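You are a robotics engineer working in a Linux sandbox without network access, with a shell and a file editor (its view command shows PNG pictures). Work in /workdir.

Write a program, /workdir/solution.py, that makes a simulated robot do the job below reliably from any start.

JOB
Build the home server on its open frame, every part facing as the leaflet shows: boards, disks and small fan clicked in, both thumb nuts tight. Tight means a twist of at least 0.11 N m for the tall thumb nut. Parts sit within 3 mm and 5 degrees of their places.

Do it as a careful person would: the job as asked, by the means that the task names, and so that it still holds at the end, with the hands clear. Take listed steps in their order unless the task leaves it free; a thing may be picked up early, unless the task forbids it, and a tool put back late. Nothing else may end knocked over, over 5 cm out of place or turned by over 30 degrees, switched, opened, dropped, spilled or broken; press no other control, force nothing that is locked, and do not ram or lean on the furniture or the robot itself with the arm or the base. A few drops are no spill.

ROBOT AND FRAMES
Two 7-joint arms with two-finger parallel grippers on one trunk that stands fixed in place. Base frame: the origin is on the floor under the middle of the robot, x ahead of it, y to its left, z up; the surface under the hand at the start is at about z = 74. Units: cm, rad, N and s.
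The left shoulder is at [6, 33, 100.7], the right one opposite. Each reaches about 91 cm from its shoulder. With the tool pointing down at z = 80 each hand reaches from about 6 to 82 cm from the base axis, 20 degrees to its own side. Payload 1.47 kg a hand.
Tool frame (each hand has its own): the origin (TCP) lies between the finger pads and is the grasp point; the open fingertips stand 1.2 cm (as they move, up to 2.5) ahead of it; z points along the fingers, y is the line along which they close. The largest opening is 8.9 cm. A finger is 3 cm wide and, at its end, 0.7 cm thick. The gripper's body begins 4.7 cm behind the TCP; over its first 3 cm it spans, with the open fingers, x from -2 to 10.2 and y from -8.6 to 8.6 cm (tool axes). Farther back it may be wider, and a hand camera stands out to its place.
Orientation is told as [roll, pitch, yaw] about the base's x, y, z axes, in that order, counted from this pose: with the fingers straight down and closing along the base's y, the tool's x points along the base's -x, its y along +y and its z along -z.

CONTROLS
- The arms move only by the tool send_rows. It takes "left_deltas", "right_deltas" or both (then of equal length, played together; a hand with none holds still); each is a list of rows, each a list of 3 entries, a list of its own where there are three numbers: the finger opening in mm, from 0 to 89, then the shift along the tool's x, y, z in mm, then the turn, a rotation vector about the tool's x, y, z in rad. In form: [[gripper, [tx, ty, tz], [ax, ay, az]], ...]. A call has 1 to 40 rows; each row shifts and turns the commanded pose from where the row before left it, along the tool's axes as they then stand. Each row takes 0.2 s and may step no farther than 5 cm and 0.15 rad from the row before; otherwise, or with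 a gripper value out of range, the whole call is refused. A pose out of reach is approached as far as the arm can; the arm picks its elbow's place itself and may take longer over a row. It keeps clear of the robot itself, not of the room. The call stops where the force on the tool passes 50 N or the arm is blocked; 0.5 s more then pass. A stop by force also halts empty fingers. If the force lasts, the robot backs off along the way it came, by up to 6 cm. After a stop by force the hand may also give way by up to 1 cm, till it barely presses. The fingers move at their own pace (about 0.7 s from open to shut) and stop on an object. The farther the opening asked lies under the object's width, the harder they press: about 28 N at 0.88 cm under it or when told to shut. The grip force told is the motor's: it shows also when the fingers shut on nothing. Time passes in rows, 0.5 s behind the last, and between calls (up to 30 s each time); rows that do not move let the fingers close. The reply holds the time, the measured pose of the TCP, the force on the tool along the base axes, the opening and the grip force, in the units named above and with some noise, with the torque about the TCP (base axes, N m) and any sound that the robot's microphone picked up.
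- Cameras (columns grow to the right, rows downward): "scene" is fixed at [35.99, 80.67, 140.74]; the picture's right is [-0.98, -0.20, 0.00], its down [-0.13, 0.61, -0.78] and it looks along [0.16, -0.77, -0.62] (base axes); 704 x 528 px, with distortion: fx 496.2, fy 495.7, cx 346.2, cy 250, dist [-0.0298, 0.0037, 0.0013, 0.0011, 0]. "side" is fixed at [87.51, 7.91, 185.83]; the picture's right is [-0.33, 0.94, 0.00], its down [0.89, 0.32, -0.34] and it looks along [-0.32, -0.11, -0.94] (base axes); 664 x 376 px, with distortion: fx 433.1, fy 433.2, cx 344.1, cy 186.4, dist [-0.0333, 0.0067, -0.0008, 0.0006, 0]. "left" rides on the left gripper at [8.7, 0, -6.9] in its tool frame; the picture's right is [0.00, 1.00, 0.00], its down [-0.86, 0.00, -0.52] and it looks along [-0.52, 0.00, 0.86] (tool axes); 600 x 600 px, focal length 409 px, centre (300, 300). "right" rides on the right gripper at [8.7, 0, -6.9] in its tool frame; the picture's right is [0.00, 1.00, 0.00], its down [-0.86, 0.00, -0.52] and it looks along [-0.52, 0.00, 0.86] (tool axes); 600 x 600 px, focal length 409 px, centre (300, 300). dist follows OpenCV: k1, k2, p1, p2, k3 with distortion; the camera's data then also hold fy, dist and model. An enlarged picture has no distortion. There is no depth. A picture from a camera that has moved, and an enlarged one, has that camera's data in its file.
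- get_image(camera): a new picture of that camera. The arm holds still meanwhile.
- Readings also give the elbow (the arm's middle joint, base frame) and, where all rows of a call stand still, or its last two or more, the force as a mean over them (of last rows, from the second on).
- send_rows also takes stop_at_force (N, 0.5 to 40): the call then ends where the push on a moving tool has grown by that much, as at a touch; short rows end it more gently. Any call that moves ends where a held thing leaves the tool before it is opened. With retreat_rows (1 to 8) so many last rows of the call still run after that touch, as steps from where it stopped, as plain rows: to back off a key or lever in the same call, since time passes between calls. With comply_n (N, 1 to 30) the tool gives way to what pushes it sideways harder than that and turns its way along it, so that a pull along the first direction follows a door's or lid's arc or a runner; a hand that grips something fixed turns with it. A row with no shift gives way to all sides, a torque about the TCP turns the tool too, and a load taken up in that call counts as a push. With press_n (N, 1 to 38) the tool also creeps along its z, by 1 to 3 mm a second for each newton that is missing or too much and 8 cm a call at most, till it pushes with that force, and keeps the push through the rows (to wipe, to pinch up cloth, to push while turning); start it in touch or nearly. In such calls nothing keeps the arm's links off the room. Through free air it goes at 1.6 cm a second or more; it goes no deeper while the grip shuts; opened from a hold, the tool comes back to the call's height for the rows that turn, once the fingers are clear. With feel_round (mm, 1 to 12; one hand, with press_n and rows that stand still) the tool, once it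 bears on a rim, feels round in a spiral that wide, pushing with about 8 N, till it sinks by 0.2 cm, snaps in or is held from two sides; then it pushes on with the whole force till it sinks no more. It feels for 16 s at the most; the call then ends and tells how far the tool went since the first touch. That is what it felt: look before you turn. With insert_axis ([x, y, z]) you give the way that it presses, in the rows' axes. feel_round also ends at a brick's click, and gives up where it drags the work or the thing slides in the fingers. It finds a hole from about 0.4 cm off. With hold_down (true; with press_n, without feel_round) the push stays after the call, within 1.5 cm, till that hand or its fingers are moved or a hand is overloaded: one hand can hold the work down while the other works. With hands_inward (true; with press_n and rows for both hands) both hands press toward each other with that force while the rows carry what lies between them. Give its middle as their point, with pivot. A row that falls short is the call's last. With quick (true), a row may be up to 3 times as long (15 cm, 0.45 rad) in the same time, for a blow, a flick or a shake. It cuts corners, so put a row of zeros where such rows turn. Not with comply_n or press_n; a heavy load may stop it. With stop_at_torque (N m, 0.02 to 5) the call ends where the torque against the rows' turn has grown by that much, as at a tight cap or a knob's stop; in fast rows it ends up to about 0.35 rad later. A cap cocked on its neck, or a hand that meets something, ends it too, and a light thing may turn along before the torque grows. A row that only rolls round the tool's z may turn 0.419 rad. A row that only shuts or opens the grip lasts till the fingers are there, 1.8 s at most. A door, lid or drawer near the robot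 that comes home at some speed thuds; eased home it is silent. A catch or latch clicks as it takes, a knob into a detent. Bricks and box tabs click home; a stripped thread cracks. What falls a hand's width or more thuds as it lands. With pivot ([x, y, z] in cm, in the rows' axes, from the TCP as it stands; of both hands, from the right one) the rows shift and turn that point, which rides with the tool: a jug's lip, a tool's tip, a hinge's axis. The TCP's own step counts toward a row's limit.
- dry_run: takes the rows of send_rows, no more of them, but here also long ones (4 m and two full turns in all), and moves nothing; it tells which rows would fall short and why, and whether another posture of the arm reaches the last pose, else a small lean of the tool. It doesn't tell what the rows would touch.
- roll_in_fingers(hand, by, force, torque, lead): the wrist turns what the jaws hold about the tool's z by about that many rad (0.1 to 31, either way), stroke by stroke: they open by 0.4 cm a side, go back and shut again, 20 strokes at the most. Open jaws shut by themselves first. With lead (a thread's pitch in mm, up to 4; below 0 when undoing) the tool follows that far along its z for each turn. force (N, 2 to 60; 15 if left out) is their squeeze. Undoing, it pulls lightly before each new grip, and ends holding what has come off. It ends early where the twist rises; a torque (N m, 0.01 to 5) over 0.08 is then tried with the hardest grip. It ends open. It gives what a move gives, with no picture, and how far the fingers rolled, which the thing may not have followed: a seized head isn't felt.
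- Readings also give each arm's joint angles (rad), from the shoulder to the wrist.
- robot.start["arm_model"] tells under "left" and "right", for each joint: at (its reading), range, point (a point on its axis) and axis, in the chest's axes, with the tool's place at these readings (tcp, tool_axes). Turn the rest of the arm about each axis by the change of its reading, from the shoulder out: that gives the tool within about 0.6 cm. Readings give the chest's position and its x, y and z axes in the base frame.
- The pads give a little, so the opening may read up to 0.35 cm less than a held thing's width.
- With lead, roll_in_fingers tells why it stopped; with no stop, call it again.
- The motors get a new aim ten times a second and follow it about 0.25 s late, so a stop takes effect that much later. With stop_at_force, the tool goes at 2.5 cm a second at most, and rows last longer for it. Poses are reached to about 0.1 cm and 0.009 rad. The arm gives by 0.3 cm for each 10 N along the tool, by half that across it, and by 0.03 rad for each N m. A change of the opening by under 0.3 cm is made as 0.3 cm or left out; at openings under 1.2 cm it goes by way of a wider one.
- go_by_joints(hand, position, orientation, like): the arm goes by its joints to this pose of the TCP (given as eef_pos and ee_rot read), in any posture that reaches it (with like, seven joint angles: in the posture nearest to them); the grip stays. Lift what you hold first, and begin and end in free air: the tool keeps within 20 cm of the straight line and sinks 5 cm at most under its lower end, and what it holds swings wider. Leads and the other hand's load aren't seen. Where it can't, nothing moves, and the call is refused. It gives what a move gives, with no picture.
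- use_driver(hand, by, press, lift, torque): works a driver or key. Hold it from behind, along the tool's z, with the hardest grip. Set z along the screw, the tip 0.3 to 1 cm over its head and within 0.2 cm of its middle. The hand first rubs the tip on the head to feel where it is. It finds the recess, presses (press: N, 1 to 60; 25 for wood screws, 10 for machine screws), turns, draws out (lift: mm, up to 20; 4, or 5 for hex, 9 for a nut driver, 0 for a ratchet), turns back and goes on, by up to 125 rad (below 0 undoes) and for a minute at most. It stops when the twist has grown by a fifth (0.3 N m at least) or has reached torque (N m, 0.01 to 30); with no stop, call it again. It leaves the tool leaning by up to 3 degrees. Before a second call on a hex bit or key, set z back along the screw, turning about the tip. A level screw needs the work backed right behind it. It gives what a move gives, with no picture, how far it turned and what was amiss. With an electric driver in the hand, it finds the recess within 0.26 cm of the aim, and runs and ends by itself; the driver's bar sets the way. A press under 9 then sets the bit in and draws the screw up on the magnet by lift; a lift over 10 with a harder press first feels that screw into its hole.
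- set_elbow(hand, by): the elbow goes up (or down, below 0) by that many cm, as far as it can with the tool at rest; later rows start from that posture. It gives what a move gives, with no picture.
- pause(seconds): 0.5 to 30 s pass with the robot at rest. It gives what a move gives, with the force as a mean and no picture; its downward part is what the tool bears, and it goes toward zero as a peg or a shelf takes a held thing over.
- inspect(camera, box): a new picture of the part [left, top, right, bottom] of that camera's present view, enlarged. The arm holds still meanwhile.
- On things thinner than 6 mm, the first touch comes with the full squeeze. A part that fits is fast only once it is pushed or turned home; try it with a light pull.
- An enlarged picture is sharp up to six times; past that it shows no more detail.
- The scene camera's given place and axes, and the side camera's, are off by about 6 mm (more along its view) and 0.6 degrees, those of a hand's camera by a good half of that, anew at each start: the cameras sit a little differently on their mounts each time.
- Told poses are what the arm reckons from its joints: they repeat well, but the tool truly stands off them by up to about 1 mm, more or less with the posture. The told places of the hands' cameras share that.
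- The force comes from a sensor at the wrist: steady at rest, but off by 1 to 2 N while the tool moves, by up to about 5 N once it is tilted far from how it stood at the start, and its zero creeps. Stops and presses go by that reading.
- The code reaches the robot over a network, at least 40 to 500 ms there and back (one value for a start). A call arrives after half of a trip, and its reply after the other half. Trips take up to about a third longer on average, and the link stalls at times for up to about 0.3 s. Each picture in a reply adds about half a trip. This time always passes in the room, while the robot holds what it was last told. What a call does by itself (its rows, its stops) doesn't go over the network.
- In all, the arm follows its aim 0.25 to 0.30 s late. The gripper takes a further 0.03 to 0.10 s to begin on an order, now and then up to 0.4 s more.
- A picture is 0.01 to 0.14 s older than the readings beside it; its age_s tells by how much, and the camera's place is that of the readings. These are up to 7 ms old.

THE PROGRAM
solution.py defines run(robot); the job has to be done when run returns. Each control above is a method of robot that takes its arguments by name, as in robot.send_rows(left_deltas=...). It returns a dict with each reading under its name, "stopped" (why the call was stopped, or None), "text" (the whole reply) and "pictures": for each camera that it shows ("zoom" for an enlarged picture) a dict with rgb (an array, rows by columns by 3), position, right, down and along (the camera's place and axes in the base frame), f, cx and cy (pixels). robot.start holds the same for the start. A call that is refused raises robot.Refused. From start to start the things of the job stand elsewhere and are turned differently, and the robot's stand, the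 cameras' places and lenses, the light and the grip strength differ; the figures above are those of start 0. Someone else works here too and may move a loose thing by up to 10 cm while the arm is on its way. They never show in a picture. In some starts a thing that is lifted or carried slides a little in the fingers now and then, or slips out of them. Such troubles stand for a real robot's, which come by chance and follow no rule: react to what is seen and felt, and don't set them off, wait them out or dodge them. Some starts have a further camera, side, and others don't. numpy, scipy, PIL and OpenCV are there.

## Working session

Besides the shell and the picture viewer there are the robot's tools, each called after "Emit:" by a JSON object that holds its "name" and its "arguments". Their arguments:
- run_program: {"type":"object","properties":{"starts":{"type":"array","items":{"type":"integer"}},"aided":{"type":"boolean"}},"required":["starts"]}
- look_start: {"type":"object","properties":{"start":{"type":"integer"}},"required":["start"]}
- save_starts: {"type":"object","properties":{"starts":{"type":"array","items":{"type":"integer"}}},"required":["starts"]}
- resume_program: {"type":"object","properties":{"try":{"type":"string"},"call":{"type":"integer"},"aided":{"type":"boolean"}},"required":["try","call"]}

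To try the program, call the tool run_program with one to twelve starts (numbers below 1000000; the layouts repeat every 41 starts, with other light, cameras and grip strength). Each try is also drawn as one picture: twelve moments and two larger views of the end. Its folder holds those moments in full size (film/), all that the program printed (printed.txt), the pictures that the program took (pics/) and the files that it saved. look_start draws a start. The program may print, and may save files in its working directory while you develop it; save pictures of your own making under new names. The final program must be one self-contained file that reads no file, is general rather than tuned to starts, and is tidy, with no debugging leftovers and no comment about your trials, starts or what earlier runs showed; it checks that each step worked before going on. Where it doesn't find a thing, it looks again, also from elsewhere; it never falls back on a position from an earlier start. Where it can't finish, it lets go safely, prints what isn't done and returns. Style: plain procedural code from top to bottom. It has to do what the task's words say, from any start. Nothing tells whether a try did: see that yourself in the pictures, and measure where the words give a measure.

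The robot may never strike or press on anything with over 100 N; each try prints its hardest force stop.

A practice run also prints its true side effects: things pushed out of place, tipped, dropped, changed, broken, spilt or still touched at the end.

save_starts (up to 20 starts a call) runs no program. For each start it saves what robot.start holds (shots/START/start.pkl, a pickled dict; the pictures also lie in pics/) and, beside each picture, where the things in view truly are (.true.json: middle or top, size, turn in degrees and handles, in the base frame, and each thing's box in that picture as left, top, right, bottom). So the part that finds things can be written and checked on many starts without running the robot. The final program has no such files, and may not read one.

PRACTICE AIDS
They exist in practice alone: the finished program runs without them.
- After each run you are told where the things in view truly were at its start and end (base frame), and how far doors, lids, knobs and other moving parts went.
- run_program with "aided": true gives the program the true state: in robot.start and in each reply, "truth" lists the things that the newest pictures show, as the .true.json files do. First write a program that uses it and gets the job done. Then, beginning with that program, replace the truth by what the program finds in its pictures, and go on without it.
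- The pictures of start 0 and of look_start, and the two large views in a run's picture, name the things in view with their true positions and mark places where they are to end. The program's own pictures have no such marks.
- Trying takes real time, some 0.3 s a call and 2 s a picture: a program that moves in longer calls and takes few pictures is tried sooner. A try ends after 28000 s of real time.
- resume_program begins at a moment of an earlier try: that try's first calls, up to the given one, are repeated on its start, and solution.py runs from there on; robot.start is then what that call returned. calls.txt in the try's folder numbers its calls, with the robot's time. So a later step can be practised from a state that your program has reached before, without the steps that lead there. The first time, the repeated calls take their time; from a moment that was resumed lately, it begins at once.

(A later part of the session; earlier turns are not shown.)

```bash
cd /workdir && cat src/85_handling.py dev/x2.py dev/spy.py dev/build.py dev/ed.py dev/lib.py
```

```text
# ---------------------------------------------------------------- picking up and putting down

HELD_FAST, SLID = [0.15, 0.05, 0.03, 0.005, 0.008, 0.008], [0.5, 0.05, 0.6, 0.01, 0.15, 0.01]
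SEEN = 0.45


def level_nut(item):
    """Turns a lying nut about its own axis till its y points up, as its grips are laid out that way."""
    if item['kind'] == 'nut' and abs(item['T'][2, 2]) < 0.7:
        item['T'] = item['T'] @ turn(0, 0, -np.arctan2(item['T'][2, 0], item['T'][2, 1]))


def seen_in_place(job, hand, item):
    """Fits a resting part anew, from where the hand is; False if it is not where it was."""
    view, before = picture(job, hand, corners_of(item), 2.5), item['T']
    spread = [0.7, 0.7, 0.1, 0.015, 0.015, 0.12] if item['kind'] == 'board' else [0.7, 0.7, 0.01, 0.006, 0.006, 0.12]
    tries = []
    for x, y in [(0, 0), (0.7, 0), (-0.7, 0), (0, 0.7), (0, -0.7)]:
        item['T'] = shift(x, y, 0) @ before
        tries.append((fit(item, [view], job['things'], spread), item['T']))
        if tries[-1][0] > 0.7:
            break
    share, item['T'] = max(tries, key=lambda each: each[0])
    note('see', item['kind'], round(share, 2), item['seen'], len(tries), told_pose(item), 'moved', told_change(before, item['T'])) #D
    snap(job, 'see ' + item['kind'], view, [item]) #D
    if share < SEEN:
        item['T'] = before
    level_nut(item)
    return share >= SEEN


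def look_in_hand(job, hand, view):
    """Finds how the held part sits in the fingers, where it may have slid."""
    item, here = job[hand]['held'], tool(job, hand)
    before, points = item['T'], corners_of(item)
    share = fit(item, [view], job['things'], HELD_FAST, here, (0.4, 0.2, 0.12, 0.1))
    note('in hand', item['kind'], round(share, 2), item['seen'], told_change(inverse(here) @ before, inverse(here) @ item['T']), opening_of(job, hand)) #D
    if item['seen'] >= 12 and (share < 0.6 or np.abs(corners_of(item) - points).max() > 0.3):
        slid = thing(item['kind'], before)
        better = fit(slid, [view], [each for each in job['things'] if each is not item], SLID, here, (1.2, 0.8, 0.4, 0.2, 0.12, 0.1))
        note('  SLID?', round(better, 2), slid['seen'], told_change(inverse(here) @ before, inverse(here) @ slid['T'])) #D
        if better > share + 0.05:
            item['T'], share = slid['T'], better
    job[hand]['in hand'] = inverse(here) @ item['T']
    return share


def trim(job, hand, goal):
    """Takes out what a move has left between the tool and its goal."""
    for _ in range(2):
        distance, angle = difference(tool(job, hand), goal)
        if distance + 6 * angle > 0.09:
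            move(job, hand, goal, step=0.5)


def take_hold(job, hand, item, grip):
    """Shuts the fingers on a part, which centres it between the pads."""
    width = set_fingers(job, hand, max(grip['width'] - 1.5, 0) if not grip.get('tips') else 0)
    note('grip', item['kind'], grip['width'], width) #D
    if not (3.5 if grip.get('tips') else grip['width'] - 0.45) < width < grip['width'] + 0.3:
        raise Trouble('the fingers did not shut properly on the %s' % item['kind'])
    job[hand].update({'held': item, 'in hand': inverse(tool(job, hand)) @ item['T'], 'width': width})
    if not grip.get('tips'):
        error = job[hand]['in hand'] @ grip['T']
        twist = rotation_vector(error)
        job[hand]['in hand'] = shift(error[0, 3], 0, error[2, 3]) @ turn(0, twist[1], 0) @ inverse(grip['T'])


def check_hold(job, hand):
    if opening_of(job, hand) < job[hand]['width'] - 0.3:
        item, job[hand]['held'] = job[hand]['held'], None
        raise Trouble('the %s slipped out of the fingers' % item['kind'])


def pick_up(job, hand, item, grip):
    travel(job, hand, hover_over(item['T'] @ grip['T']))
    if not seen_in_place(job, hand, item):
        raise Trouble('the %s is not where it was' % item['kind'])
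    set_fingers(job, hand, loose(grip['width']))
    goal = item['T'] @ grip['T']
    if (move(job, hand, raised(goal, 3.5), step=1.5)['stopped']
            or move(job, hand, goal, step=0.4, stop_at_force=6)['stopped']):
        raise Trouble('the fingers touched something on their way to the %s' % item['kind'])
    trim(job, hand, goal)
    take_hold(job, hand, item, grip)
    view = picture(job, hand, corners_of(item), 1.5)
    look_in_hand(job, hand, view)
    snap(job, 'hold ' + item['kind'], view, [item]) #D
    here = tool(job, hand)
    play(job, hand, steps_between(here, raised(here, 2.5), 0.4) + steps_between(raised(here, 2.5), raised(here, 7.0), 1.2))
    check_hold(job, hand)


def bring(job, hand, T):
    """Carries the held part to this pose in free air."""
    goal = T @ inverse(job[hand]['in hand'])
    travel(job, hand, goal)
    check_hold(job, hand)


def let_go(job, hand):
    """Opens the fingers and draws the hand back to where it can look at the part."""
    set_fingers(job, hand, loose(job[hand]['width'] + 0.1))
    job[hand]['held'], here = None, tool(job, hand)
    play(job, hand, steps_between(here, raised(here, 3.0), 0.6) + steps_between(raised(here, 3.0), hover_over(here), 1.5))


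def put_down(job, hand, T):
    item = job[hand]['held']
    bring(job, hand, raised(T, 3.0))
    view = picture(job, hand, corners_of(item), 1.5)
    look_in_hand(job, hand, view)
    goal = T @ inverse(job[hand]['in hand'])
    move(job, hand, raised(goal, 0.6), step=0.5, stop_at_force=6)
    move(job, hand, raised(goal, -0.6), step=0.1, stop_at_force=3)
    note('down', item['kind'], told_change(T, item['T']), force_on(job, hand)) #D
    let_go(job, hand)
    item['T'] = raised(item['T'], T[2, 3] - item['T'][2, 3])


# ---------------------------------------------------------------- fitting a part in

def look_at_seat(job, hand, seat):
    """Finds the held part and the server in the same picture."""
    item, frame = job[hand]['held'], job['frame']
    view = picture(job, hand, np.vstack([corners_of(item), apply(frame['T'] @ seat, corners(item['shape']))]), 4.0)
    look_in_hand(job, hand, view)
    before = frame['T'] #D
    share = fit(frame, [view], job['things'], [0.3, 0.3, 1e-4, 1e-5, 1e-5, 0.02], frame['T'] @ seat, (0.6, 0.3, 0.15, 0.1))
    note('server', round(share, 2), frame['seen'], told_change(inverse(before @ seat) @ before @ seat, inverse(before @ seat) @ frame['T'] @ seat)) #D
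    snap(job, 'seat ' + item['kind'], view, [item, frame] + frame['mounted']) #D
    if share < SEEN:
        raise Trouble('the frame is not where it was')


def height_over(job, item, seat):
    return (middle_of(item) - apply(job['frame']['T'] @ seat, item['shape']['middle']))[2]


def press(job, hand, force, **options):
    """Pushes straight down with this force."""
    here = tool(job, hand)
    return play(job, hand, [here] * 4, press_n=force, insert_axis=list(-here[2, :3]), **options)


def pressing_pose(job, hand, item, point):
    """The tool pose in which the shut fingers bear on this point of a part."""
    poses, axes = [], item['T'][:3, :3]
    for way, lean in itertools.product([1, -1], np.radians([0, -15, 15, -30, 30, -45, 45])):
        for closing in way * axes.T[{'board': [1], 'card': [0, 1]}.get(item['kind'], [0, 1])]:
            T = tool_at_tip(apply(item['T'], point), closing, -axes[:, 2], lean, 0)
            edge = np.sign(lean) * FINGER_HALF * np.cos(lean) * (1 - abs(lean) / 0.78) * np.cross(closing, -axes[:, 2])
            poses.append(shift(*edge) @ T)
    poses = np.array(poses)
    costs = pose_costs(job, hand, raised(poses, 0.1), np.zeros(len(poses)), [each for each in job['things'] if each is not item])
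    costs += [0.3 * difference(T, tool(job, hand))[1] for T in poses]
    if not np.isfinite(costs.min()):
        raise Trouble('the %s cannot be pressed' % item['kind'])
    return poses[costs.argmin()]


def click_in(job, hand, item, point):
    """Presses a part home with the shut fingers."""
    heard, goal = job['clicks'], pressing_pose(job, hand, item, point)
    set_fingers(job, hand, 0)
    go(job, hand, raised(goal, 2.5))
    move(job, hand, raised(goal, 0.9), step=0.5, stop_at_force=5)
    trim(job, hand, raised(goal, 0.9))
    move(job, hand, raised(goal, -0.5), step=0.15, stop_at_force=4)
    note('tip', told_change(goal, tool(job, hand)), force_on(job, hand), goal[:3, 2]) #D
    for force in (12, 22, 30, 38):
        if job['clicks'] == heard:
            press(job, hand, force, comply_n=2)
            note('pressed', force, told_change(goal, tool(job, hand)), force_on(job, hand), job['clicks'] - heard) #D
    here = tool(job, hand)
    move(job, hand, raised(here, 4.0), hover_over(here), step=1.2)


def put_in(job, hand, seat, slide, point):
    item, frame, heard = job[hand]['held'], job['frame'], job['clicks']

    def over(height):
        return raised(frame['T'] @ seat, height) @ inverse(job[hand]['in hand'])

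    bring(job, hand, raised(frame['T'] @ seat, slide + 3.0))
    look_at_seat(job, hand, seat)
    move(job, hand, over(slide + 0.5), step=0.5, stop_at_force=6)
    look_at_seat(job, hand, seat)
    trim(job, hand, over(slide + 0.5))
    note('lined', told_change(np.eye(4), inverse(frame['T'] @ seat) @ item['T']), force_on(job, hand)) #D
    move(job, hand, over(-0.5), step=0.12, stop_at_force=5)
    note('touch', told_change(np.eye(4), inverse(frame['T'] @ seat) @ item['T']), force_on(job, hand)) #D
    if item['kind'] == 'nut':
        for _ in range(3):
            reply = take_in(job, job['robot'].roll_in_fingers(hand=hand, by=25, force=20, torque=0.16, lead=1.0))
            note('rolled', told_change(np.eye(4), inverse(frame['T'] @ seat) @ item['T']), reply['stopped']) #D
            if reply['stopped']:
                break
    else:
        if height_over(job, item, seat) > max(slide - 0.2, 0.45):
            press(job, hand, 8, feel_round=4)
            note('felt', told_change(np.eye(4), inverse(frame['T'] @ seat) @ item['T']), force_on(job, hand)) #D
        press(job, hand, 10, comply_n=2)
        note('pressed', 10, told_change(np.eye(4), inverse(frame['T'] @ seat) @ item['T']), force_on(job, hand), job['clicks'] - heard) #D
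    let_go(job, hand)
    item['T'] = frame['T'] @ seat
    if point and job['clicks'] == heard:
        click_in(job, hand, item, point)
    view = picture(job, hand, corners_of(item), 4.0)
    fit(frame, [view], job['things'], [0.3, 0.3, 1e-4, 1e-5, 1e-5, 0.02], frame['T'] @ seat, (0.4, 0.2, 0.1))
    item['T'] = frame['T'] @ seat
    share = fit(item, [view], job['things'], [0.05, 0.05, 0.2, 0.02, 0.02, 0.02], reaches=(0.4, 0.2, 0.1))
    note('SEATED', item['kind'], round(share, 2), item['seen'], told_change(np.eye(4), inverse(frame['T'] @ seat) @ item['T']), job['clicks'] - heard) #D
    snap(job, 'in ' + item['kind'], view, [item]) #D
    item['T'] = frame['T'] @ seat
    frame['mounted'].append(item)
def run(robot):
    job=resume(robot)
    if job is None:
        job=begin(Spy(robot)); take_stock(job); job['todo']=[(k,shift(*p),s,c) for k,P,s,c in STEPS for p in P]
    while job['todo']:
        checkpoint(job)
        kind,seat,slide,clicks=job['todo'].pop(0)
        try:
            item=[p for p in job["parts"] if p["kind"]==kind and p["score"]>FOUND][0]; job['parts']=[p for p in job['parts'] if p is not item]
            for leg in range(4):
                level_nut(item)
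                seats=[seat@v for v in variants(kind)]
                goals=[job['frame']['T']@v for v in seats]
                cost,hand,grip,T=plan(job,item,goals,REGRIP*(1+leg))
                if hand is None: raise Trouble('no plan')
                pick_up(job,hand,item,grip)
                k=[i for i,g in enumerate(goals) if g is T]
                if k: put_in(job,hand,seats[k[0]],slide,clicks); break
                put_down(job,hand,T)
        except (Trouble,IndexError) as e:
            note('TROUBLE',kind,e)
            for h in HANDS:
                if job[h]['held']: return
                if tool(job,h)[2,3]<88:
                    set_fingers(job,h,opening_of(job,h)+1); move(job,h,raised(tool(job,h),7),step=1)
            if kind=='board': return
    for h in HANDS: park(job,h)
import pickle,base64,zlib,time
np.set_printoptions(precision=2,suppress=True,linewidth=250)
STATE=dict(calls=0,t=0,snaps=0)
def note(*a):
    with open('log.txt','a') as f: print('%d %.0f'%(STATE['calls'],STATE['t']),*a,file=f)
def told_pose(item):
    T=item['T']; return '%s yaw %.1f tilt %.1f'%(middle_of(item),np.degrees(np.arctan2(T[1,0],T[0,0])),np.degrees(np.arccos(np.clip(T[2,2],-1,1))))
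def told_change(A,B):
    return '(%.2f %.2f %.2f | %.1f %.1f %.1f)'%(*(B[:3,3]-A[:3,3]),*np.degrees(rotation_vector(B@inverse(A))))
def snap(job,name,view,items):
    im=view['rgb'].copy()
    for it in items:
        L=outline(view,it,job['things'])
        if len(L['points'])<1: continue
        o,s=find_edges(view,L,0.1)
        ok=(s*(np.abs(o)<2*(0.6/L['scale']+0.008)[:,None]+0.02)).max(1)>0.12
        for p,k in zip(L['pixels'],ok): cv2.circle(im,(int((p[0]-.5)*16),int((p[1]-.5)*16)),18,(0,255,0) if k else (255,0,255),-1,cv2.LINE_AA,4)
    cv2.imwrite('s%03d_%s.jpg'%(STATE['calls'],name.replace(' ','_')),im[...,::-1])
    keep=lambda t:dict(kind=t['kind'],T=t['T'])
    pickle.dump(dict(view=dict({k:view[k] for k in('T','f','centre','hand')},png=cv2.imencode('.png',view['rgb'])[1]),tools={h:(tool(job,h),opening_of(job,h)) for h in HANDS},items=[keep(t) for t in items],things=[keep(t) for t in job['things']]),open('v%03d.pkl'%STATE['calls'],'wb'))
class Spy:
    def __init__(s,r): s.r=r; s.start=r.start; s.Refused=r.Refused
    def __getattr__(s,name):
        def call(**k):
            STATE['calls']+=1
            try: rep=getattr(s.r,name)(**k)
            except s.Refused as e: note('REFUSED',name,e); STATE['calls']-=1; raise
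            STATE['t']=rep.get('time',STATE['t'])
            extra=[l for l in rep['text'].split('\n') if not l.startswith(('time','left_','right_','chest'))]
            h=k.get('hand') or k.get('camera') or ('left' if 'left_deltas' in k else 'right')
            with open('calls.log','a') as f: print(STATE['calls'],STATE['t'],name,h,{a:(len(b) if a.endswith('deltas') else np.round(b,2).tolist() if not isinstance(b,str) else b) for a,b in k.items() if a not in('hand','camera','like')},*[rep.get(h+x) for x in('_eef_pos','_wrist_force','_moment','_gripper_width')],rep.get('stopped'),'|',' / '.join(extra),file=f)
            return rep
        return call
def checkpoint(job):
    pickle.dump(dict({k:v for k,v in job.items() if k not in('robot','grips')},now={k:v for k,v in job['now'].items() if k not in('pictures','truth')},STATE=STATE),open('c%03d.pkl'%STATE['calls'],'wb')); note('CHECKPOINT')
SAVED=None
def resume(robot):
    if SAVED is None: return None
    job=pickle.loads(zlib.decompress(base64.b64decode(SAVED))); STATE.update(job.pop('STATE'))
    job.update(robot=Spy(robot),grips={kind: grips_on(kind) for kind in GRIP_PLACES})
    for it in job['things']+job['parts']:
        if it['kind'] in SHAPES: it['shape']=SHAPES[it['kind']]
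    return job
#!/usr/bin/env python3
# usage: build.py [tail files | checkpoint.pkl ...]  -> /workdir/solution.py ; no arguments: the final program
import glob,sys,base64,zlib
s=''.join(open(f).read() for f in sorted(glob.glob('/workdir/src/*.py')))
if len(sys.argv)==1: s=''.join(l for l in s.splitlines(True) if not l.rstrip().endswith('#D'))
else: s+='\n\n'+open('/workdir/dev/spy.py').read()
for f in sys.argv[1:]:
    if f.endswith('.pkl'): s+='\nSAVED=%r\n'%base64.b64encode(zlib.compress(open(f,'rb').read()))
    elif f!='dev': s+='\n\n'+open(f).read()
open('/workdir/solution.py','w').write(s); compile(s,'solution.py','exec'); print(len(s.splitlines()),'lines')
def sub(f,*pairs):
    p='/workdir/src/'+f if '/' not in f else f; s=open(p).read()
    for a,b in zip(pairs[::2],pairs[1::2]):
        assert s.count(a)==1,(f,a,s.count(a)); s=s.replace(a,b)
    open(p,'w').write(s)
def between(f,a,b,new):
    p='/workdir/src/'+f; s=open(p).read(); i=s.index(a); j=s.index(b,i) if b else len(s)
    open(p,'w').write(s[:i]+new+s[j:])
import glob,sys,pickle,json,time
sys.path.insert(0,'/workdir/dev')
def note(*a): pass
def snap(*a,**k): pass
for _f in sorted(glob.glob('/workdir/src/*.py')): exec(compile(open(_f).read(),_f,'exec'))
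from PIL import Image
from load import load
from mont import mont
from tab import truth
np.set_printoptions(precision=3,suppress=True,linewidth=200)
KIND={'open computer frame':'frame','motherboard':'board','processor':'processor','red memory stick':'memory','copper cooler':'cooler','tall thumb nut':'nut','small orange fan':'small fan','network card':'card','blue disk':'disk','power supply':'power supply','large case fan':'large fan','slotted parts holder':'holder'}
def mkview(p,r=None,hand=None):
    R=np.column_stack([p['right'],p['down'],p['along']]); R=Rotation.from_matrix(R).as_matrix()
    v=dict(T=pose(p['position'],R),f=p['f'],centre=np.array([p['cx'],p['cy']]),rgb=p['rgb'],log=np.log(p['rgb'].astype(np.float32)+8),hands=[])
    if r is not None:
        Tt=pose(r[hand+'_eef_pos'],Rotation.from_euler('xyz',r[hand+'_ee_rot']).as_matrix()@np.diag([-1.,1,-1]))
        v['hands']=[thing('hand',Tt,hand_shape(r[hand+'_gripper_width'],0.35))]
    return v
def true_things(s):
    out=[]
    for t in truth(s):
        k=KIND.get(t['name'])
        if not k: continue
        R=turn(0,0,np.radians(t['yaw']))
        if k=='nut' or (k=='card' and t['tilt']>45): R=R@turn(np.pi/2,0,0)
        it=thing(k,R); it['T']=pose(np.array(t['centre'])-R[:3,:3]@it['shape']['middle'],R[:3,:3])
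        if k=='frame': it['T'][2,3]=74
        it['truth']=t
        out.append(it)
    return out
def draw(view,items,others,reach=0.1,size=None):
    im=view['rgb'].copy()
    for it in items:
        L=outline(view,it,others)
        if len(L['points'])<1: continue
        o,s=find_edges(view,L,reach)
        ok=(s*(np.abs(o)<2*(0.6/L['scale']+0.008)[:,None]+0.02)).max(1)>0.12
        for p,k in zip(L['pixels'],ok):
            cv2.circle(im,(int((p[0]-.5)*16),int((p[1]-.5)*16)),int(14*max(1,im.shape[0]/700)),(0,255,0) if k else (255,0,255),-1,cv2.LINE_AA,4)
    return im
def save(name,ims,cols,w,h=None):
    Image.fromarray(mont(ims,cols,w,h or w)).save(f'/workdir/view/{name}.png')
def undist(p):
    K=np.array([[p['f'],0,p['cx']-.5],[0,p.get('fy',p['f']),p['cy']-.5],[0,0,1]]); K2=K.copy(); K2[1,1]=p['f']
    q=dict(p); q['rgb']=cv2.undistort(p['rgb'],K,np.array(p.get('dist',[0]*5),float),None,K2); return q
def start_of(s): return pickle.load(open(f'/workdir/shots/{s}/start.pkl','rb'))
def survey_of(run):
    d=pickle.load(open(f'/workdir/runs/{run}/survey.pkl','rb'))
    for v in d['views']: v['log']=np.log(v['rgb'].astype(np.float32)+8)
    return d
def vload(run,n):
    d=pickle.load(open(f'/workdir/runs/{run}/v{n:03d}.pkl','rb')); v=dict(d['view']); v['rgb']=cv2.imdecode(v.pop('png'),1); v['log']=np.log(v['rgb'].astype(np.float32)+8)
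    v['hands']=[thing('hand',T,hand_shape(w,0.3)) for T,w in d['tools'].values()]; v['tool'],v['opening']=d['tools'][v['hand']]
    things=[thing(t['kind'],t['T']) for t in d['things']]
    items=[next((w for w in things if w['kind']==t['kind'] and np.allclose(w['T'],t['T'])),None) or thing(t['kind'],t['T']) for t in d['items']]
    return v,items,things
```

```bash
cd /workdir && for s in 7 26; do echo == $s; grep -v "^[0-9]* [0-9]* found" runs/013_start$s/log.txt | tail -32 | cut -c1-220; tail -5 runs/013_start$s/calls.log | cut -c1-330; done; cat dev/tab.py dev/fake.py dev/f1.py dev/p1.py
```

```text
== 7
152 284 grip memory 0.7 0.72
153 284 in hand memory 0.96 24 (-0.02 0.01 -0.00 | -0.0 -0.1 0.0) 0.72
158 295 in hand memory 0.95 21 (0.13 0.01 0.00 | -0.0 0.2 0.1) 0.72
158 295 server 0.91 817 (0.01 0.01 -0.00 | -0.0 -0.0 -0.1)
160 298 in hand memory 1.0 19 (0.00 0.00 -0.00 | -0.0 0.0 -0.0) 0.68
160 298 server 0.88 678 (-0.01 0.02 -0.00 | -0.0 -0.0 0.0)
162 301 lined (0.01 -0.06 1.04 | -0.1 0.0 0.0) [-0.1  0.2 -0.5]
163 304 touch (0.06 0.01 0.16 | -0.1 0.0 0.0) [-0.2  0.4  0.6]
164 306 pressed 10 (0.06 0.02 0.14 | -0.1 0.0 -0.1) [-2.5  1.9 10.2] 0
170 316 tip (0.11 -0.06 0.18 | 0.1 -0.2 0.2) [0.1 0.2 0.8] [-0. -0. -1.]
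171 318 pressed 12 (0.10 -0.09 0.16 | 0.0 -0.3 0.2) [-2.7  1.1 10.9] 0
172 319 pressed 22 (0.07 0.00 0.04 | 0.1 0.0 0.2) [-4.6  4.4 22.2] 1
174 321 SEATED memory 0.94 33 (0.00 -0.04 -0.01 | -0.1 0.0 0.1) 1
174 321 CHECKPOINT
174 321 plan cooler 0.1 left (array([ 0., -0., -1.]), array([0.  , 0.  , 3.82]), 5.6) [51.41 10.8  76.76]
177 327 see cooler 0.95 185 1 [40.05 34.85 75.78] yaw 91.6 tilt 0.1 moved (0.07 0.01 0.01 | 0.0 0.1 -0.2)
182 334 grip cooler 5.56 5.6
183 334 in hand cooler 0.83 90 (0.06 0.04 0.00 | 0.0 0.2 0.0) 5.6
188 344 in hand cooler 0.67 73 (-0.01 0.00 0.01 | 0.0 0.2 -0.0) 5.6
188 344 server 0.88 490 (-0.01 0.04 0.00 | -0.0 -0.0 0.0)
190 346 in hand cooler 0.81 84 (0.02 0.01 -0.01 | 0.0 0.1 -0.0) 5.6
190 346 server 0.91 358 (0.01 -0.00 0.00 | -0.0 0.0 0.0)
192 349 lined (0.05 -0.05 1.90 | -0.3 -0.4 -0.2) [-0.1  0.  -2.2]
193 354 touch (-0.01 0.00 0.09 | -0.2 0.3 0.3) [-0.2 -0.1 -2.1]
194 355 pressed 10 (0.05 0.12 0.07 | -0.2 0.2 0.2) [-1.2  2.3  7.4] 0
197 359 SEATED cooler 0.84 209 (0.03 -0.02 0.20 | -1.5 0.3 0.2) 0
197 359 CHECKPOINT
197 359 plan nut 5.2 left (array([ 0.  , -0.87, -0.5 ]), array([0.  , 2.34, 3.82]), 1.6) [31.6 -0.  74. ]
202 369 see nut 0.94 84 1 [38.84 53.28 74.82] yaw 135.0 tilt 89.9 moved (0.09 0.01 -0.00 | 0.1 -0.1 -0.7)
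206 376 grip nut 1.64 1.68
207 376 in hand nut 0.92 12 (0.10 0.02 0.03 | -0.0 0.5 -0.0) 1.68
210 380 REFUSED go_by_joints it found no way there; nothing moved
205 374.9 send_rows left {'left_deltas': 9, 'stop_at_force': 6} [40.07, 54.49, 77.15] [0.1, 0.5, 0.0] [-0.04, 0.0, 0.02] 2.56 None | left joints allow a turn about the tool's z of: [4.014, -3.665]
206 376.0 send_rows left {'left_deltas': 1} [40.07, 54.49, 77.16] [0.0, 0.2, 0.4] [0.0, -0.02, 0.0] 1.68 None | left joints allow a turn about the tool's z of: [4.014, -3.665]
207 376.0 inspect left {'box': [205, 288, 389, 472]} None None None None None | 3.26 times; it has an f, cx and cy of its own
208 379.2 send_rows left {'left_deltas': 11} [40.04, 54.42, 84.17] [0.0, 0.2, -0.4] [-0.01, 0.0, 0.0] 1.68 None | left joints allow a turn about the tool's z of: [3.316, -3.665]
209 380.4 send_rows left {'left_deltas': 2} [40.05, 54.45, 87.69] [-0.2, 0.3, -0.6] [-0.05, 0.0, 0.02] 1.68 None | left joints allow a turn about the tool's z of: [3.316, -2.967]
== 26
173 301 in hand cooler 0.78 89 (0.17 -0.02 -0.05 | 0.0 -0.5 0.0) 5.6
173 301 server 0.88 286 (0.02 0.02 0.00 | 0.0 0.0 -0.1)
174 303 lined (-0.02 -0.06 1.90 | -0.3 0.2 -0.2) [-0.3  0.1 -2.3]
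175 307 touch (-0.03 -0.04 0.15 | -0.3 -0.1 0.4) [-0.2 -0.2 -2. ]
176 308 pressed 10 (0.05 0.11 0.14 | -0.2 -0.2 0.4) [-0.3  0.   6.1] 0
179 312 SEATED cooler 0.8 209 (-0.02 0.03 0.07 | 0.4 1.2 0.5) 0
179 312 CHECKPOINT
179 312 plan nut 5.2 left (array([ 0.  , -0.87, -0.5 ]), array([0.  , 2.34, 3.82]), 1.6) [42.1 -2.7 74. ]
182 318 see nut 0.76 111 1 [61.75 31.16 74.82] yaw -32.1 tilt 90.0 moved (0.06 -0.20 0.00 | 0.0 -0.0 -2.9)
187 324 grip nut 1.64 1.68
188 324 in hand nut 0.93 68 (-0.04 0.02 -0.00 | 0.0 -0.0 -0.2) 1.68
193 335 in hand nut 0.0 0 (0.00 0.00 0.00 | -0.0 -0.0 0.0) 1.68
195 339 down nut (0.01 -0.01 0.04 | -0.3 0.1 0.2) [-0.3  0.2 -0.3]
197 342 plan nut 0.1 left (array([ 0.,  0., -1.]), array([0. , 0. , 5.5]), 1.6) [55.9  12.88 77.54]
201 347 see nut 0.96 70 1 [42.19 -2.65 76.1 ] yaw 90.4 tilt 0.1 moved (0.09 0.05 -0.00 | 0.3 -0.1 0.2)
205 353 grip nut 1.64 1.65
206 353 in hand nut 0.85 40 (-0.06 0.05 0.01 | -0.1 -0.3 -0.0) 1.65
211 362 in hand nut 0.98 41 (0.09 0.01 -0.00 | -0.0 0.1 -0.0) 1.65
211 362 server 0.79 371 (-0.07 -0.01 0.00 | -0.0 0.0 0.2)
213 364 in hand nut 1.0 35 (-0.04 -0.01 -0.00 | 0.0 -0.1 0.0) 1.65
213 364 server 0.83 291 (0.06 -0.02 0.00 | -0.0 0.0 -0.3)
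215 366 lined (-0.10 -0.01 1.66 | -0.1 -0.1 -0.4) [-0.5 -0.3 -0.5]
216 369 touch (0.05 -0.01 0.44 | -0.1 -0.2 0.2) [ 0.1 -0.5  0.2]
217 431 rolled (-0.05 0.04 0.18 | 0.3 0.1 80.1) None
218 505 rolled (0.00 -0.07 0.17 | -0.2 0.1 -133.1) the twist at the wrist rose to the torque asked for
221 508 SEATED nut 0.92 52 (0.00 -0.00 0.03 | 0.2 -0.0 0.0) 0
221 508 CHECKPOINT
221 508 plan nut 5.2 left (array([ 0.  , -0.87, -0.5 ]), array([0.  , 2.34, 3.82]), 1.6) [42.1 -2.7 74. ]
224 513 see nut 0.95 84 1 [52.95 42.26 74.82] yaw -18.4 tilt 89.8 moved (-0.28 -0.15 -0.01 | -0.2 0.1 0.2)
230 521 grip nut 1.64 1.68
231 521 in hand nut 1.0 12 (-0.05 0.01 0.01 | -0.0 0.2 -0.0) 1.68
235 526 REFUSED go_by_joints it found no way there; nothing moved
230 520.6 send_rows left {'left_deltas': 1} [52.42, 40.7, 77.15] [0.0, 0.0, 0.1] [0.03, 0.01, 0.03] 1.68 None | left joints allow a turn about the tool's z of: [2.094, -5.585]
231 520.6 inspect left {'box': [214, 281, 393, 460]} None None None None None | 3.35 times; it has an f, cx and cy of its own
232 523.5 send_rows left {'left_deltas': 11} [52.44, 40.76, 84.16] [0.1, -0.5, 0.0] [0.08, 0.01, 0.03] 1.68 None | left joints allow a turn about the tool's z of: [1.745, -4.363]
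233 524.8 send_rows left {'left_deltas': 3} [52.43, 40.74, 90.6] [0.4, 0.0, -0.6] [0.05, 0.04, 0.04] 1.68 None | left joints allow a turn about the tool's z of: [1.571, -4.363]
234 526.3 go_by_joints left {'position': [49.02, 26.17, 89.1], 'orientation': [-0.48, -0.15, 1.53]} [49.04, 26.09, 89.17] [0.1, 0.2, -0.5] [0.0, -0.02, 0.0] 1.68 None | 
import json,pickle,glob
import numpy as np
def truth(s):
    T={}
    for f in glob.glob(f'/workdir/shots/{s}/pics/*.true.json'):
        for t in json.load(open(f))['things']:
            T[(t['name'],tuple(t['centre']))]=t
    return list(T.values())
if __name__=='__main__':
  names=['open computer frame','motherboard','power supply','network card','slotted parts holder','processor']
  allk=set();sz={}
  for s in range(30):
    T=truth(s)
    o=f'{s:2d} '
    for n in names:
        for t in T:
            if t['name']==n: o+=f"|{t['centre'][0]:3.0f},{t['centre'][1]:3.0f},{t['yaw']:4.0f}"+(f",{t['tilt']:2d},{t['foot_top_z'][0]}" if n=='motherboard' else '')
    print(o)
    for t in T:
        sz.setdefault(t['name'],set()).add((tuple(t['size']),t['tilt'],t['centre'][2])); allk|=set(t)
  for k,v in sz.items(): print(k,v if k!='motherboard' else '')
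  print(allk)
  for n in sz:
    A=np.array([t['centre'][:2]+[t['yaw']] for s in range(30) for t in truth(s) if t['name']==n])
    print(n,len(A),A.min(0),A.max(0))
# kinematic stand-in for the robot, to catch slips in the code before a real try
from lib import *
class Fake:
    class Refused(Exception): pass
    def __init__(s,n):
        s.start=start_of(n); s.start['truth']=truth(n); s.r=dict(s.start); s.m={h:arm_model(s.start,h) for h in HANDS}; s.n=0
        s.cam={h:inverse(s.tool(h))@camera_pose(s.start['pictures'][h]) for h in HANDS}
    def tool(s,h): return pose(s.r[h+'_eef_pos'],Rotation.from_euler('xyz',s.r[h+'_ee_rot']).as_matrix()@TOOL_DOWN)
    def _set(s,h,T,q):
        q,ok=postures(s.m[h],[T],q)
        if not ok[0]: print('FAKE unreachable',h,T[:3,3],q)
        s.r[h+'_eef_pos']=list(T[:3,3]); s.r[h+'_ee_rot']=list(Rotation.from_matrix(T[:3,:3]@TOOL_DOWN).as_euler('xyz')); s.r[h+'_joint angles']=list(q[0])
    def send_rows(s,**k):
        for h in HANDS:
            for g,t,a in k.get(h+'_deltas',[]):
                assert np.linalg.norm(t)<=50 and np.linalg.norm(a)<=0.15,(t,a)
                s._set(h,s.tool(h)@pose(np.array(t)/10,turn(*a)[:3,:3]),np.array(s.r[h+'_joint angles'])); s.r[h+'_gripper_width']=g/10; s.r['time']+=.2
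        s.r['time']+=.5; return dict(s.r,text='',stopped=None)
    def go_by_joints(s,hand,position,orientation,like):
        s._set(hand,pose(position,Rotation.from_euler('xyz',orientation).as_matrix()@TOOL_DOWN),np.array(like)); s.r['time']+=2; return dict(s.r,text='',stopped=None)
    def pause(s,seconds): return dict(s.r,text='',stopped=None)
    def roll_in_fingers(s,**k): return dict(s.r,text='',stopped='tight')
    def get_image(s,camera):
        T=s.tool(camera)@s.cam[camera]; p=dict(s.start['pictures'][camera],position=T[:3,3],right=T[:3,0],down=T[:3,1],along=T[:3,2])
        return dict(pictures={camera:p,'zoom':p},text='')
    def inspect(s,camera,box): return s.get_image(camera)
# runs the built dev program on the stand-in, with perception stubbed
import os; os.makedirs('/tmp/f',exist_ok=True); os.chdir('/tmp/f'); os.system('rm -f /tmp/f/*')
import sys; sys.path.insert(0,'/workdir/dev')
from p1 import offline_job,Fake
G={}; exec(compile(open('/workdir/solution.py').read(),'solution.py','exec'),G)
for n in map(int,sys.argv[1:]):
    oj,fr=offline_job(n)
    def stock(job):
        job.update({k:oj[k] for k in('things','bare','table','bounds')},frame=fr,parts=[dict.update(w,score=1) or w for w in oj['things'] if w['kind'] not in('frame','holder')])
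    def fit(item,*a,**k): item['seen']=99; return 1.0
    def hold(job,hand,item,grip):
        w=G['set_fingers'](job,hand,grip['width']); job[hand].update({'held':item,'in hand':G['inverse'](G['tool'](job,hand))@item['T'],'width':w})
    G.update(take_stock=stock,fit=fit,take_hold=hold,snap=lambda *a:0)
    G['run'](Fake(n)); os.system('grep -E "TROUBLE" log.txt; tail -1 log.txt; rm log.txt')
from lib import *
from fake import Fake
import lib
def offline_job(s):
    job=begin(Fake(s)); W=true_things(s)
    fr=[w for w in W if w['kind']=='frame'][0]
    x0=min(middle_of(w)[0] for w in W)
    set_bounds(job,max(x0-5,fr['T'][0,3]-26),-70,75); rows,cols=table_area(job)
    job['bare']=(rows[:,None]>job['table'][0])&(np.abs(cols)<55)[None]
    for w in W:
        if w['kind']=='board': w['T'][2,3]=max(w['T'][2,3],74)
        if w['kind']=='card' and w['T'][2,2]<.5: w['T'][2,3]=74.72
    job['things']=W; return job,fr
if __name__=='__main__':
  for s in map(int,sys.argv[1:]):
    job,fr=offline_job(s); hosts={'frame':fr}; out=f'{s:2d}'; t0=time.time()
    for kind,places,_,_ in STEPS:
        for item,pl in zip([w for w in job['things'] if w['kind']==kind],places):
            goals=[fr['T']@shift(*pl)@v for v in (variants(kind) if kind!='nut' else variants(kind)[::3])]
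            out+=' '+kind[:3]
            for leg in range(4):
                job['cost'],hand,grip,T=plan(job,item,goals,REGRIP*(1+leg))
                if hand is None: out+=':FAIL'; break
                l1=np.degrees(np.arccos(-(item['T']@grip['T'])[2,2]*.99999)); l2=np.degrees(np.arccos(-(T@grip['T'])[2,2]*.99999))
                out+=f":{hand[0].upper()}{'t' if grip.get('tips') else ''}"+(f"{l1:.0f}/{l2:.0f}" if max(l1,l2)>3 else '')+(f"({job['cost']:.0f})" if leg==0 and job['cost']>3 and kind not in('nut','card') or job['cost']>9 else '')
                item['T']=T
                if any(T is g for g in goals): break
            item['T']=goals[0]; hosts[kind]=item
    print(out,round(time.time()-t0),flush=True)
```

View /workdir/start0/pics/000_scene.png

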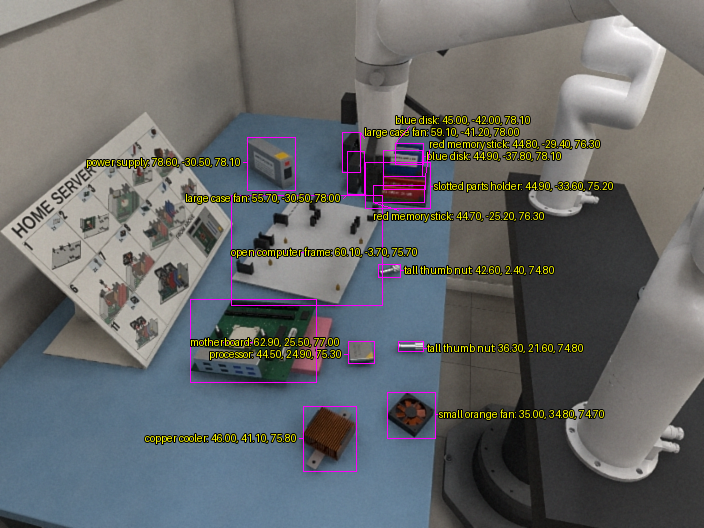

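```bash
cd /workdir && grep -n -B8 -A2 TROUBLE runs/013_start26/log.txt | cut -c1-200; awk '$1>=145 && $1<=160' runs/013_start26/calls.log | cut -c1-260; cat runs/013_start26/printed.txt | tail -12; ls runs/013_start26 | head -80 | tr '\n' ' '
```

```text
63-137 249 pressed 22 (0.06 -0.08 0.18 | -0.2 -0.1 0.0) [-2.5  1.5 19.9] 0
64-138 251 pressed 30 (0.01 -0.04 0.05 | -0.1 -0.1 -0.1) [-3.6  2.4 27.9] 1
65-140 253 SEATED memory 0.97 35 (0.01 0.05 -0.02 | 0.2 0.2 -0.1) 1
66-140 253 CHECKPOINT
67-140 253 plan memory 1.7 left (array([ 0.,  0., -1.]), array([0.  , 0.  , 4.95]), 0.7) [59.7   5.28 75.86]
68-144 259 see memory 1.0 32 1 [ 48.27 -17.49  76.3 ] yaw 89.3 tilt 0.0 moved (0.00 0.03 0.00 | 0.0 0.0 -0.4)
69-149 266 grip memory 0.7 0.72
70-150 266 in hand memory 1.0 29 (-0.05 0.04 -0.00 | -0.1 -0.1 0.4) 0.72
71:154 277 TROUBLE memory the memory slipped out of the fingers
72-156 280 CHECKPOINT
73-156 280 plan cooler 0.1 left (array([ 0.,  0., -1.]), array([0.  , 0.  , 3.82]), 5.6) [60.19 13.23 76.76]
145 260.6 send_rows left {'left_deltas': 1} [48.28, -17.5, 86.58] [-0.3, 0.1, 0.2] [-0.01, -0.05, 0.0] 1.6 None | left joints allow a turn about the tool's z of: [0.873, -5.76]
146 261.8 send_rows left {'left_deltas': 3} [48.18, -17.57, 83.0] [-0.2, 0.0, -0.2] [-0.01, -0.01, 0.01] 1.6 None | left joints allow a turn about the tool's z of: [0.873, -5.76]
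147 264.2 send_rows left {'left_deltas': 9, 'stop_at_force': 6} [48.32, -17.42, 79.59] [0.1, 0.0, 0.1] [0.01, 0.01, 0.0] 1.6 None | left joints allow a turn about the tool's z of: [1.047, -5.76]
148 265.0 send_rows left {'left_deltas': 1} [48.27, -17.49, 79.59] [-0.1, -0.2, 0.0] [0.05, -0.01, 0.0] 1.6 None | left joints allow a turn about the tool's z of: [1.047, -5.76]
149 266.0 send_rows left {'left_deltas': 1} [48.27, -17.49, 79.59] [-0.1, 0.2, 0.4] [0.04, 0.05, -0.01] 0.72 None | left joints allow a turn about the tool's z of: [1.047, -5.76]
150 266.0 inspect left {'box': [68, 96, 541, 569]} None None None None None | 1.27 times; it has an f, cx and cy of its own
151 268.9 send_rows left {'left_deltas': 11} [48.34, -17.52, 86.58] [-0.1, -0.1, -0.3] [0.04, -0.02, -0.01] 0.68 None | left joints allow a turn about the tool's z of: [0.873, -5.76]
152 270.6 send_rows left {'left_deltas': 1} [48.34, -17.5, 89.3] [0.1, 0.2, -0.1] [-0.01, 0.02, 0.0] 0.68 None | left joints allow a turn about the tool's z of: [0.873, -5.76]
153 273.3 go_by_joints left {'position': [59.73, 5.32, 89.49], 'orientation': [-0.0, 0.0, -3.07]} [56.32, -4.66, 89.54] [1.0, 0.9, 0.0] [-0.15, 0.17, -0.01] 0.0 stopped (left hand): the held thing left the tool; the commanded pose is now the measured one | hea
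154 276.7 send_rows left {'left_deltas': 10} [59.94, 5.42, 84.5] [-0.1, 0.0, 0.1] [0.02, -0.02, 0.0] 0.0 None | left joints allow a turn about the tool's z of: [4.014, -2.967]
155 277.7 send_rows left {'left_deltas': 1} [59.85, 5.36, 84.54] [-0.1, -0.2, -0.1] [0.04, -0.02, 0.0] 1.0 None | left joints allow a turn about the tool's z of: [4.014, -2.967]
156 279.7 send_rows left {'left_deltas': 7} [59.91, 5.41, 91.53] [0.3, 0.0, -0.1] [0.02, 0.04, 0.0] 1.0 None | left joints allow a turn about the tool's z of: [3.84, -2.793]
157 283.0 go_by_joints left {'position': [42.13, 23.48, 86.99], 'orientation': [0.0, -0.0, 1.69]} [42.06, 23.51, 86.95] [-0.2, 0.0, 0.3] [0.03, -0.03, 0.01] 1.0 None | 
158 283.8 send_rows left {'left_deltas': 1} [42.17, 23.47, 84.86] [0.1, 0.0, -0.2] [0.01, 0.01, 0.0] 1.0 None | left joints allow a turn about the tool's z of: [1.92, -4.363]
159 283.8 inspect left {'box': [152, 99, 454, 401]} None None None None None | 1.99 times; it has an f, cx and cy of its own
160 285.2 send_rows left {'left_deltas': 1} [42.15, 23.48, 84.87] [-0.2, 0.0, 0.0] [0.01, -0.03, -0.01] 6.47 None | left joints allow a turn about the tool's z of: [1.92, -4.363]
                        ~~~~~~~~~~~~~~~~~~~~~~~~~^^^^^^^^^^^^^^^^^^^^^^^^^^^^^^^^^^^^^^^^^^^^^^^^^^^^^^^^^^^^^^^^^
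                                                  like=list(like)))
                                                  ^^^^^^^^^^^^^^^^
  File "solution.py", line 1490, in call
    try: rep=getattr(s.r,name)(**k)
             ~~~~~~~~~~~~~~~~~^^^^^
           ~~~~~~~~~~~~^^
Refused: it found no way there; nothing moved
c050.pkl c081.pkl c106.pkl c140.pkl c156.pkl c179.pkl c221.pkl calls.log calls.txt film film.png log.txt pics printed.txt s052_see_board.jpg s057_hold_board.jpg s062_seat_board.jpg s064_seat_board.jpg s081_in_board.jpg s085_see_processor.jpg s092_hold_processor.jpg s097_seat_processor.jpg s099_seat_processor.jpg s106_in_processor.jpg s110_see_memory.jpg s117_hold_memory.jpg s122_seat_memory.jpg s124_seat_memory.jpg s140_in_memory.jpg s144_see_memory.jpg s150_hold_memory.jpg s159_see_cooler.jpg s166_hold_cooler.jpg s171_seat_cooler.jpg s173_seat_cooler.jpg s179_in_cooler.jpg s182_see_nut.jpg s188_hold_nut.jpg s201_see_nut.jpg s206_hold_nut.jpg s211_seat_nut.jpg s213_seat_nut.jpg s221_in_nut.jpg s224_see_nut.jpg s231_hold_nut.jpg solution.py v052.pkl v057.pkl v062.pkl v064.pkl v081.pkl v085.pkl v092.pkl v097.pkl v099.pkl v106.pkl v110.pkl v117.pkl v122.pkl v124.pkl v140.pkl v144.pkl v150.pkl v159.pkl v166.pkl v171.pkl v173.pkl v179.pkl v182.pkl v188.pkl v201.pkl v206.pkl v211.pkl v213.pkl v221.pkl v224.pkl v231.pkl 
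```

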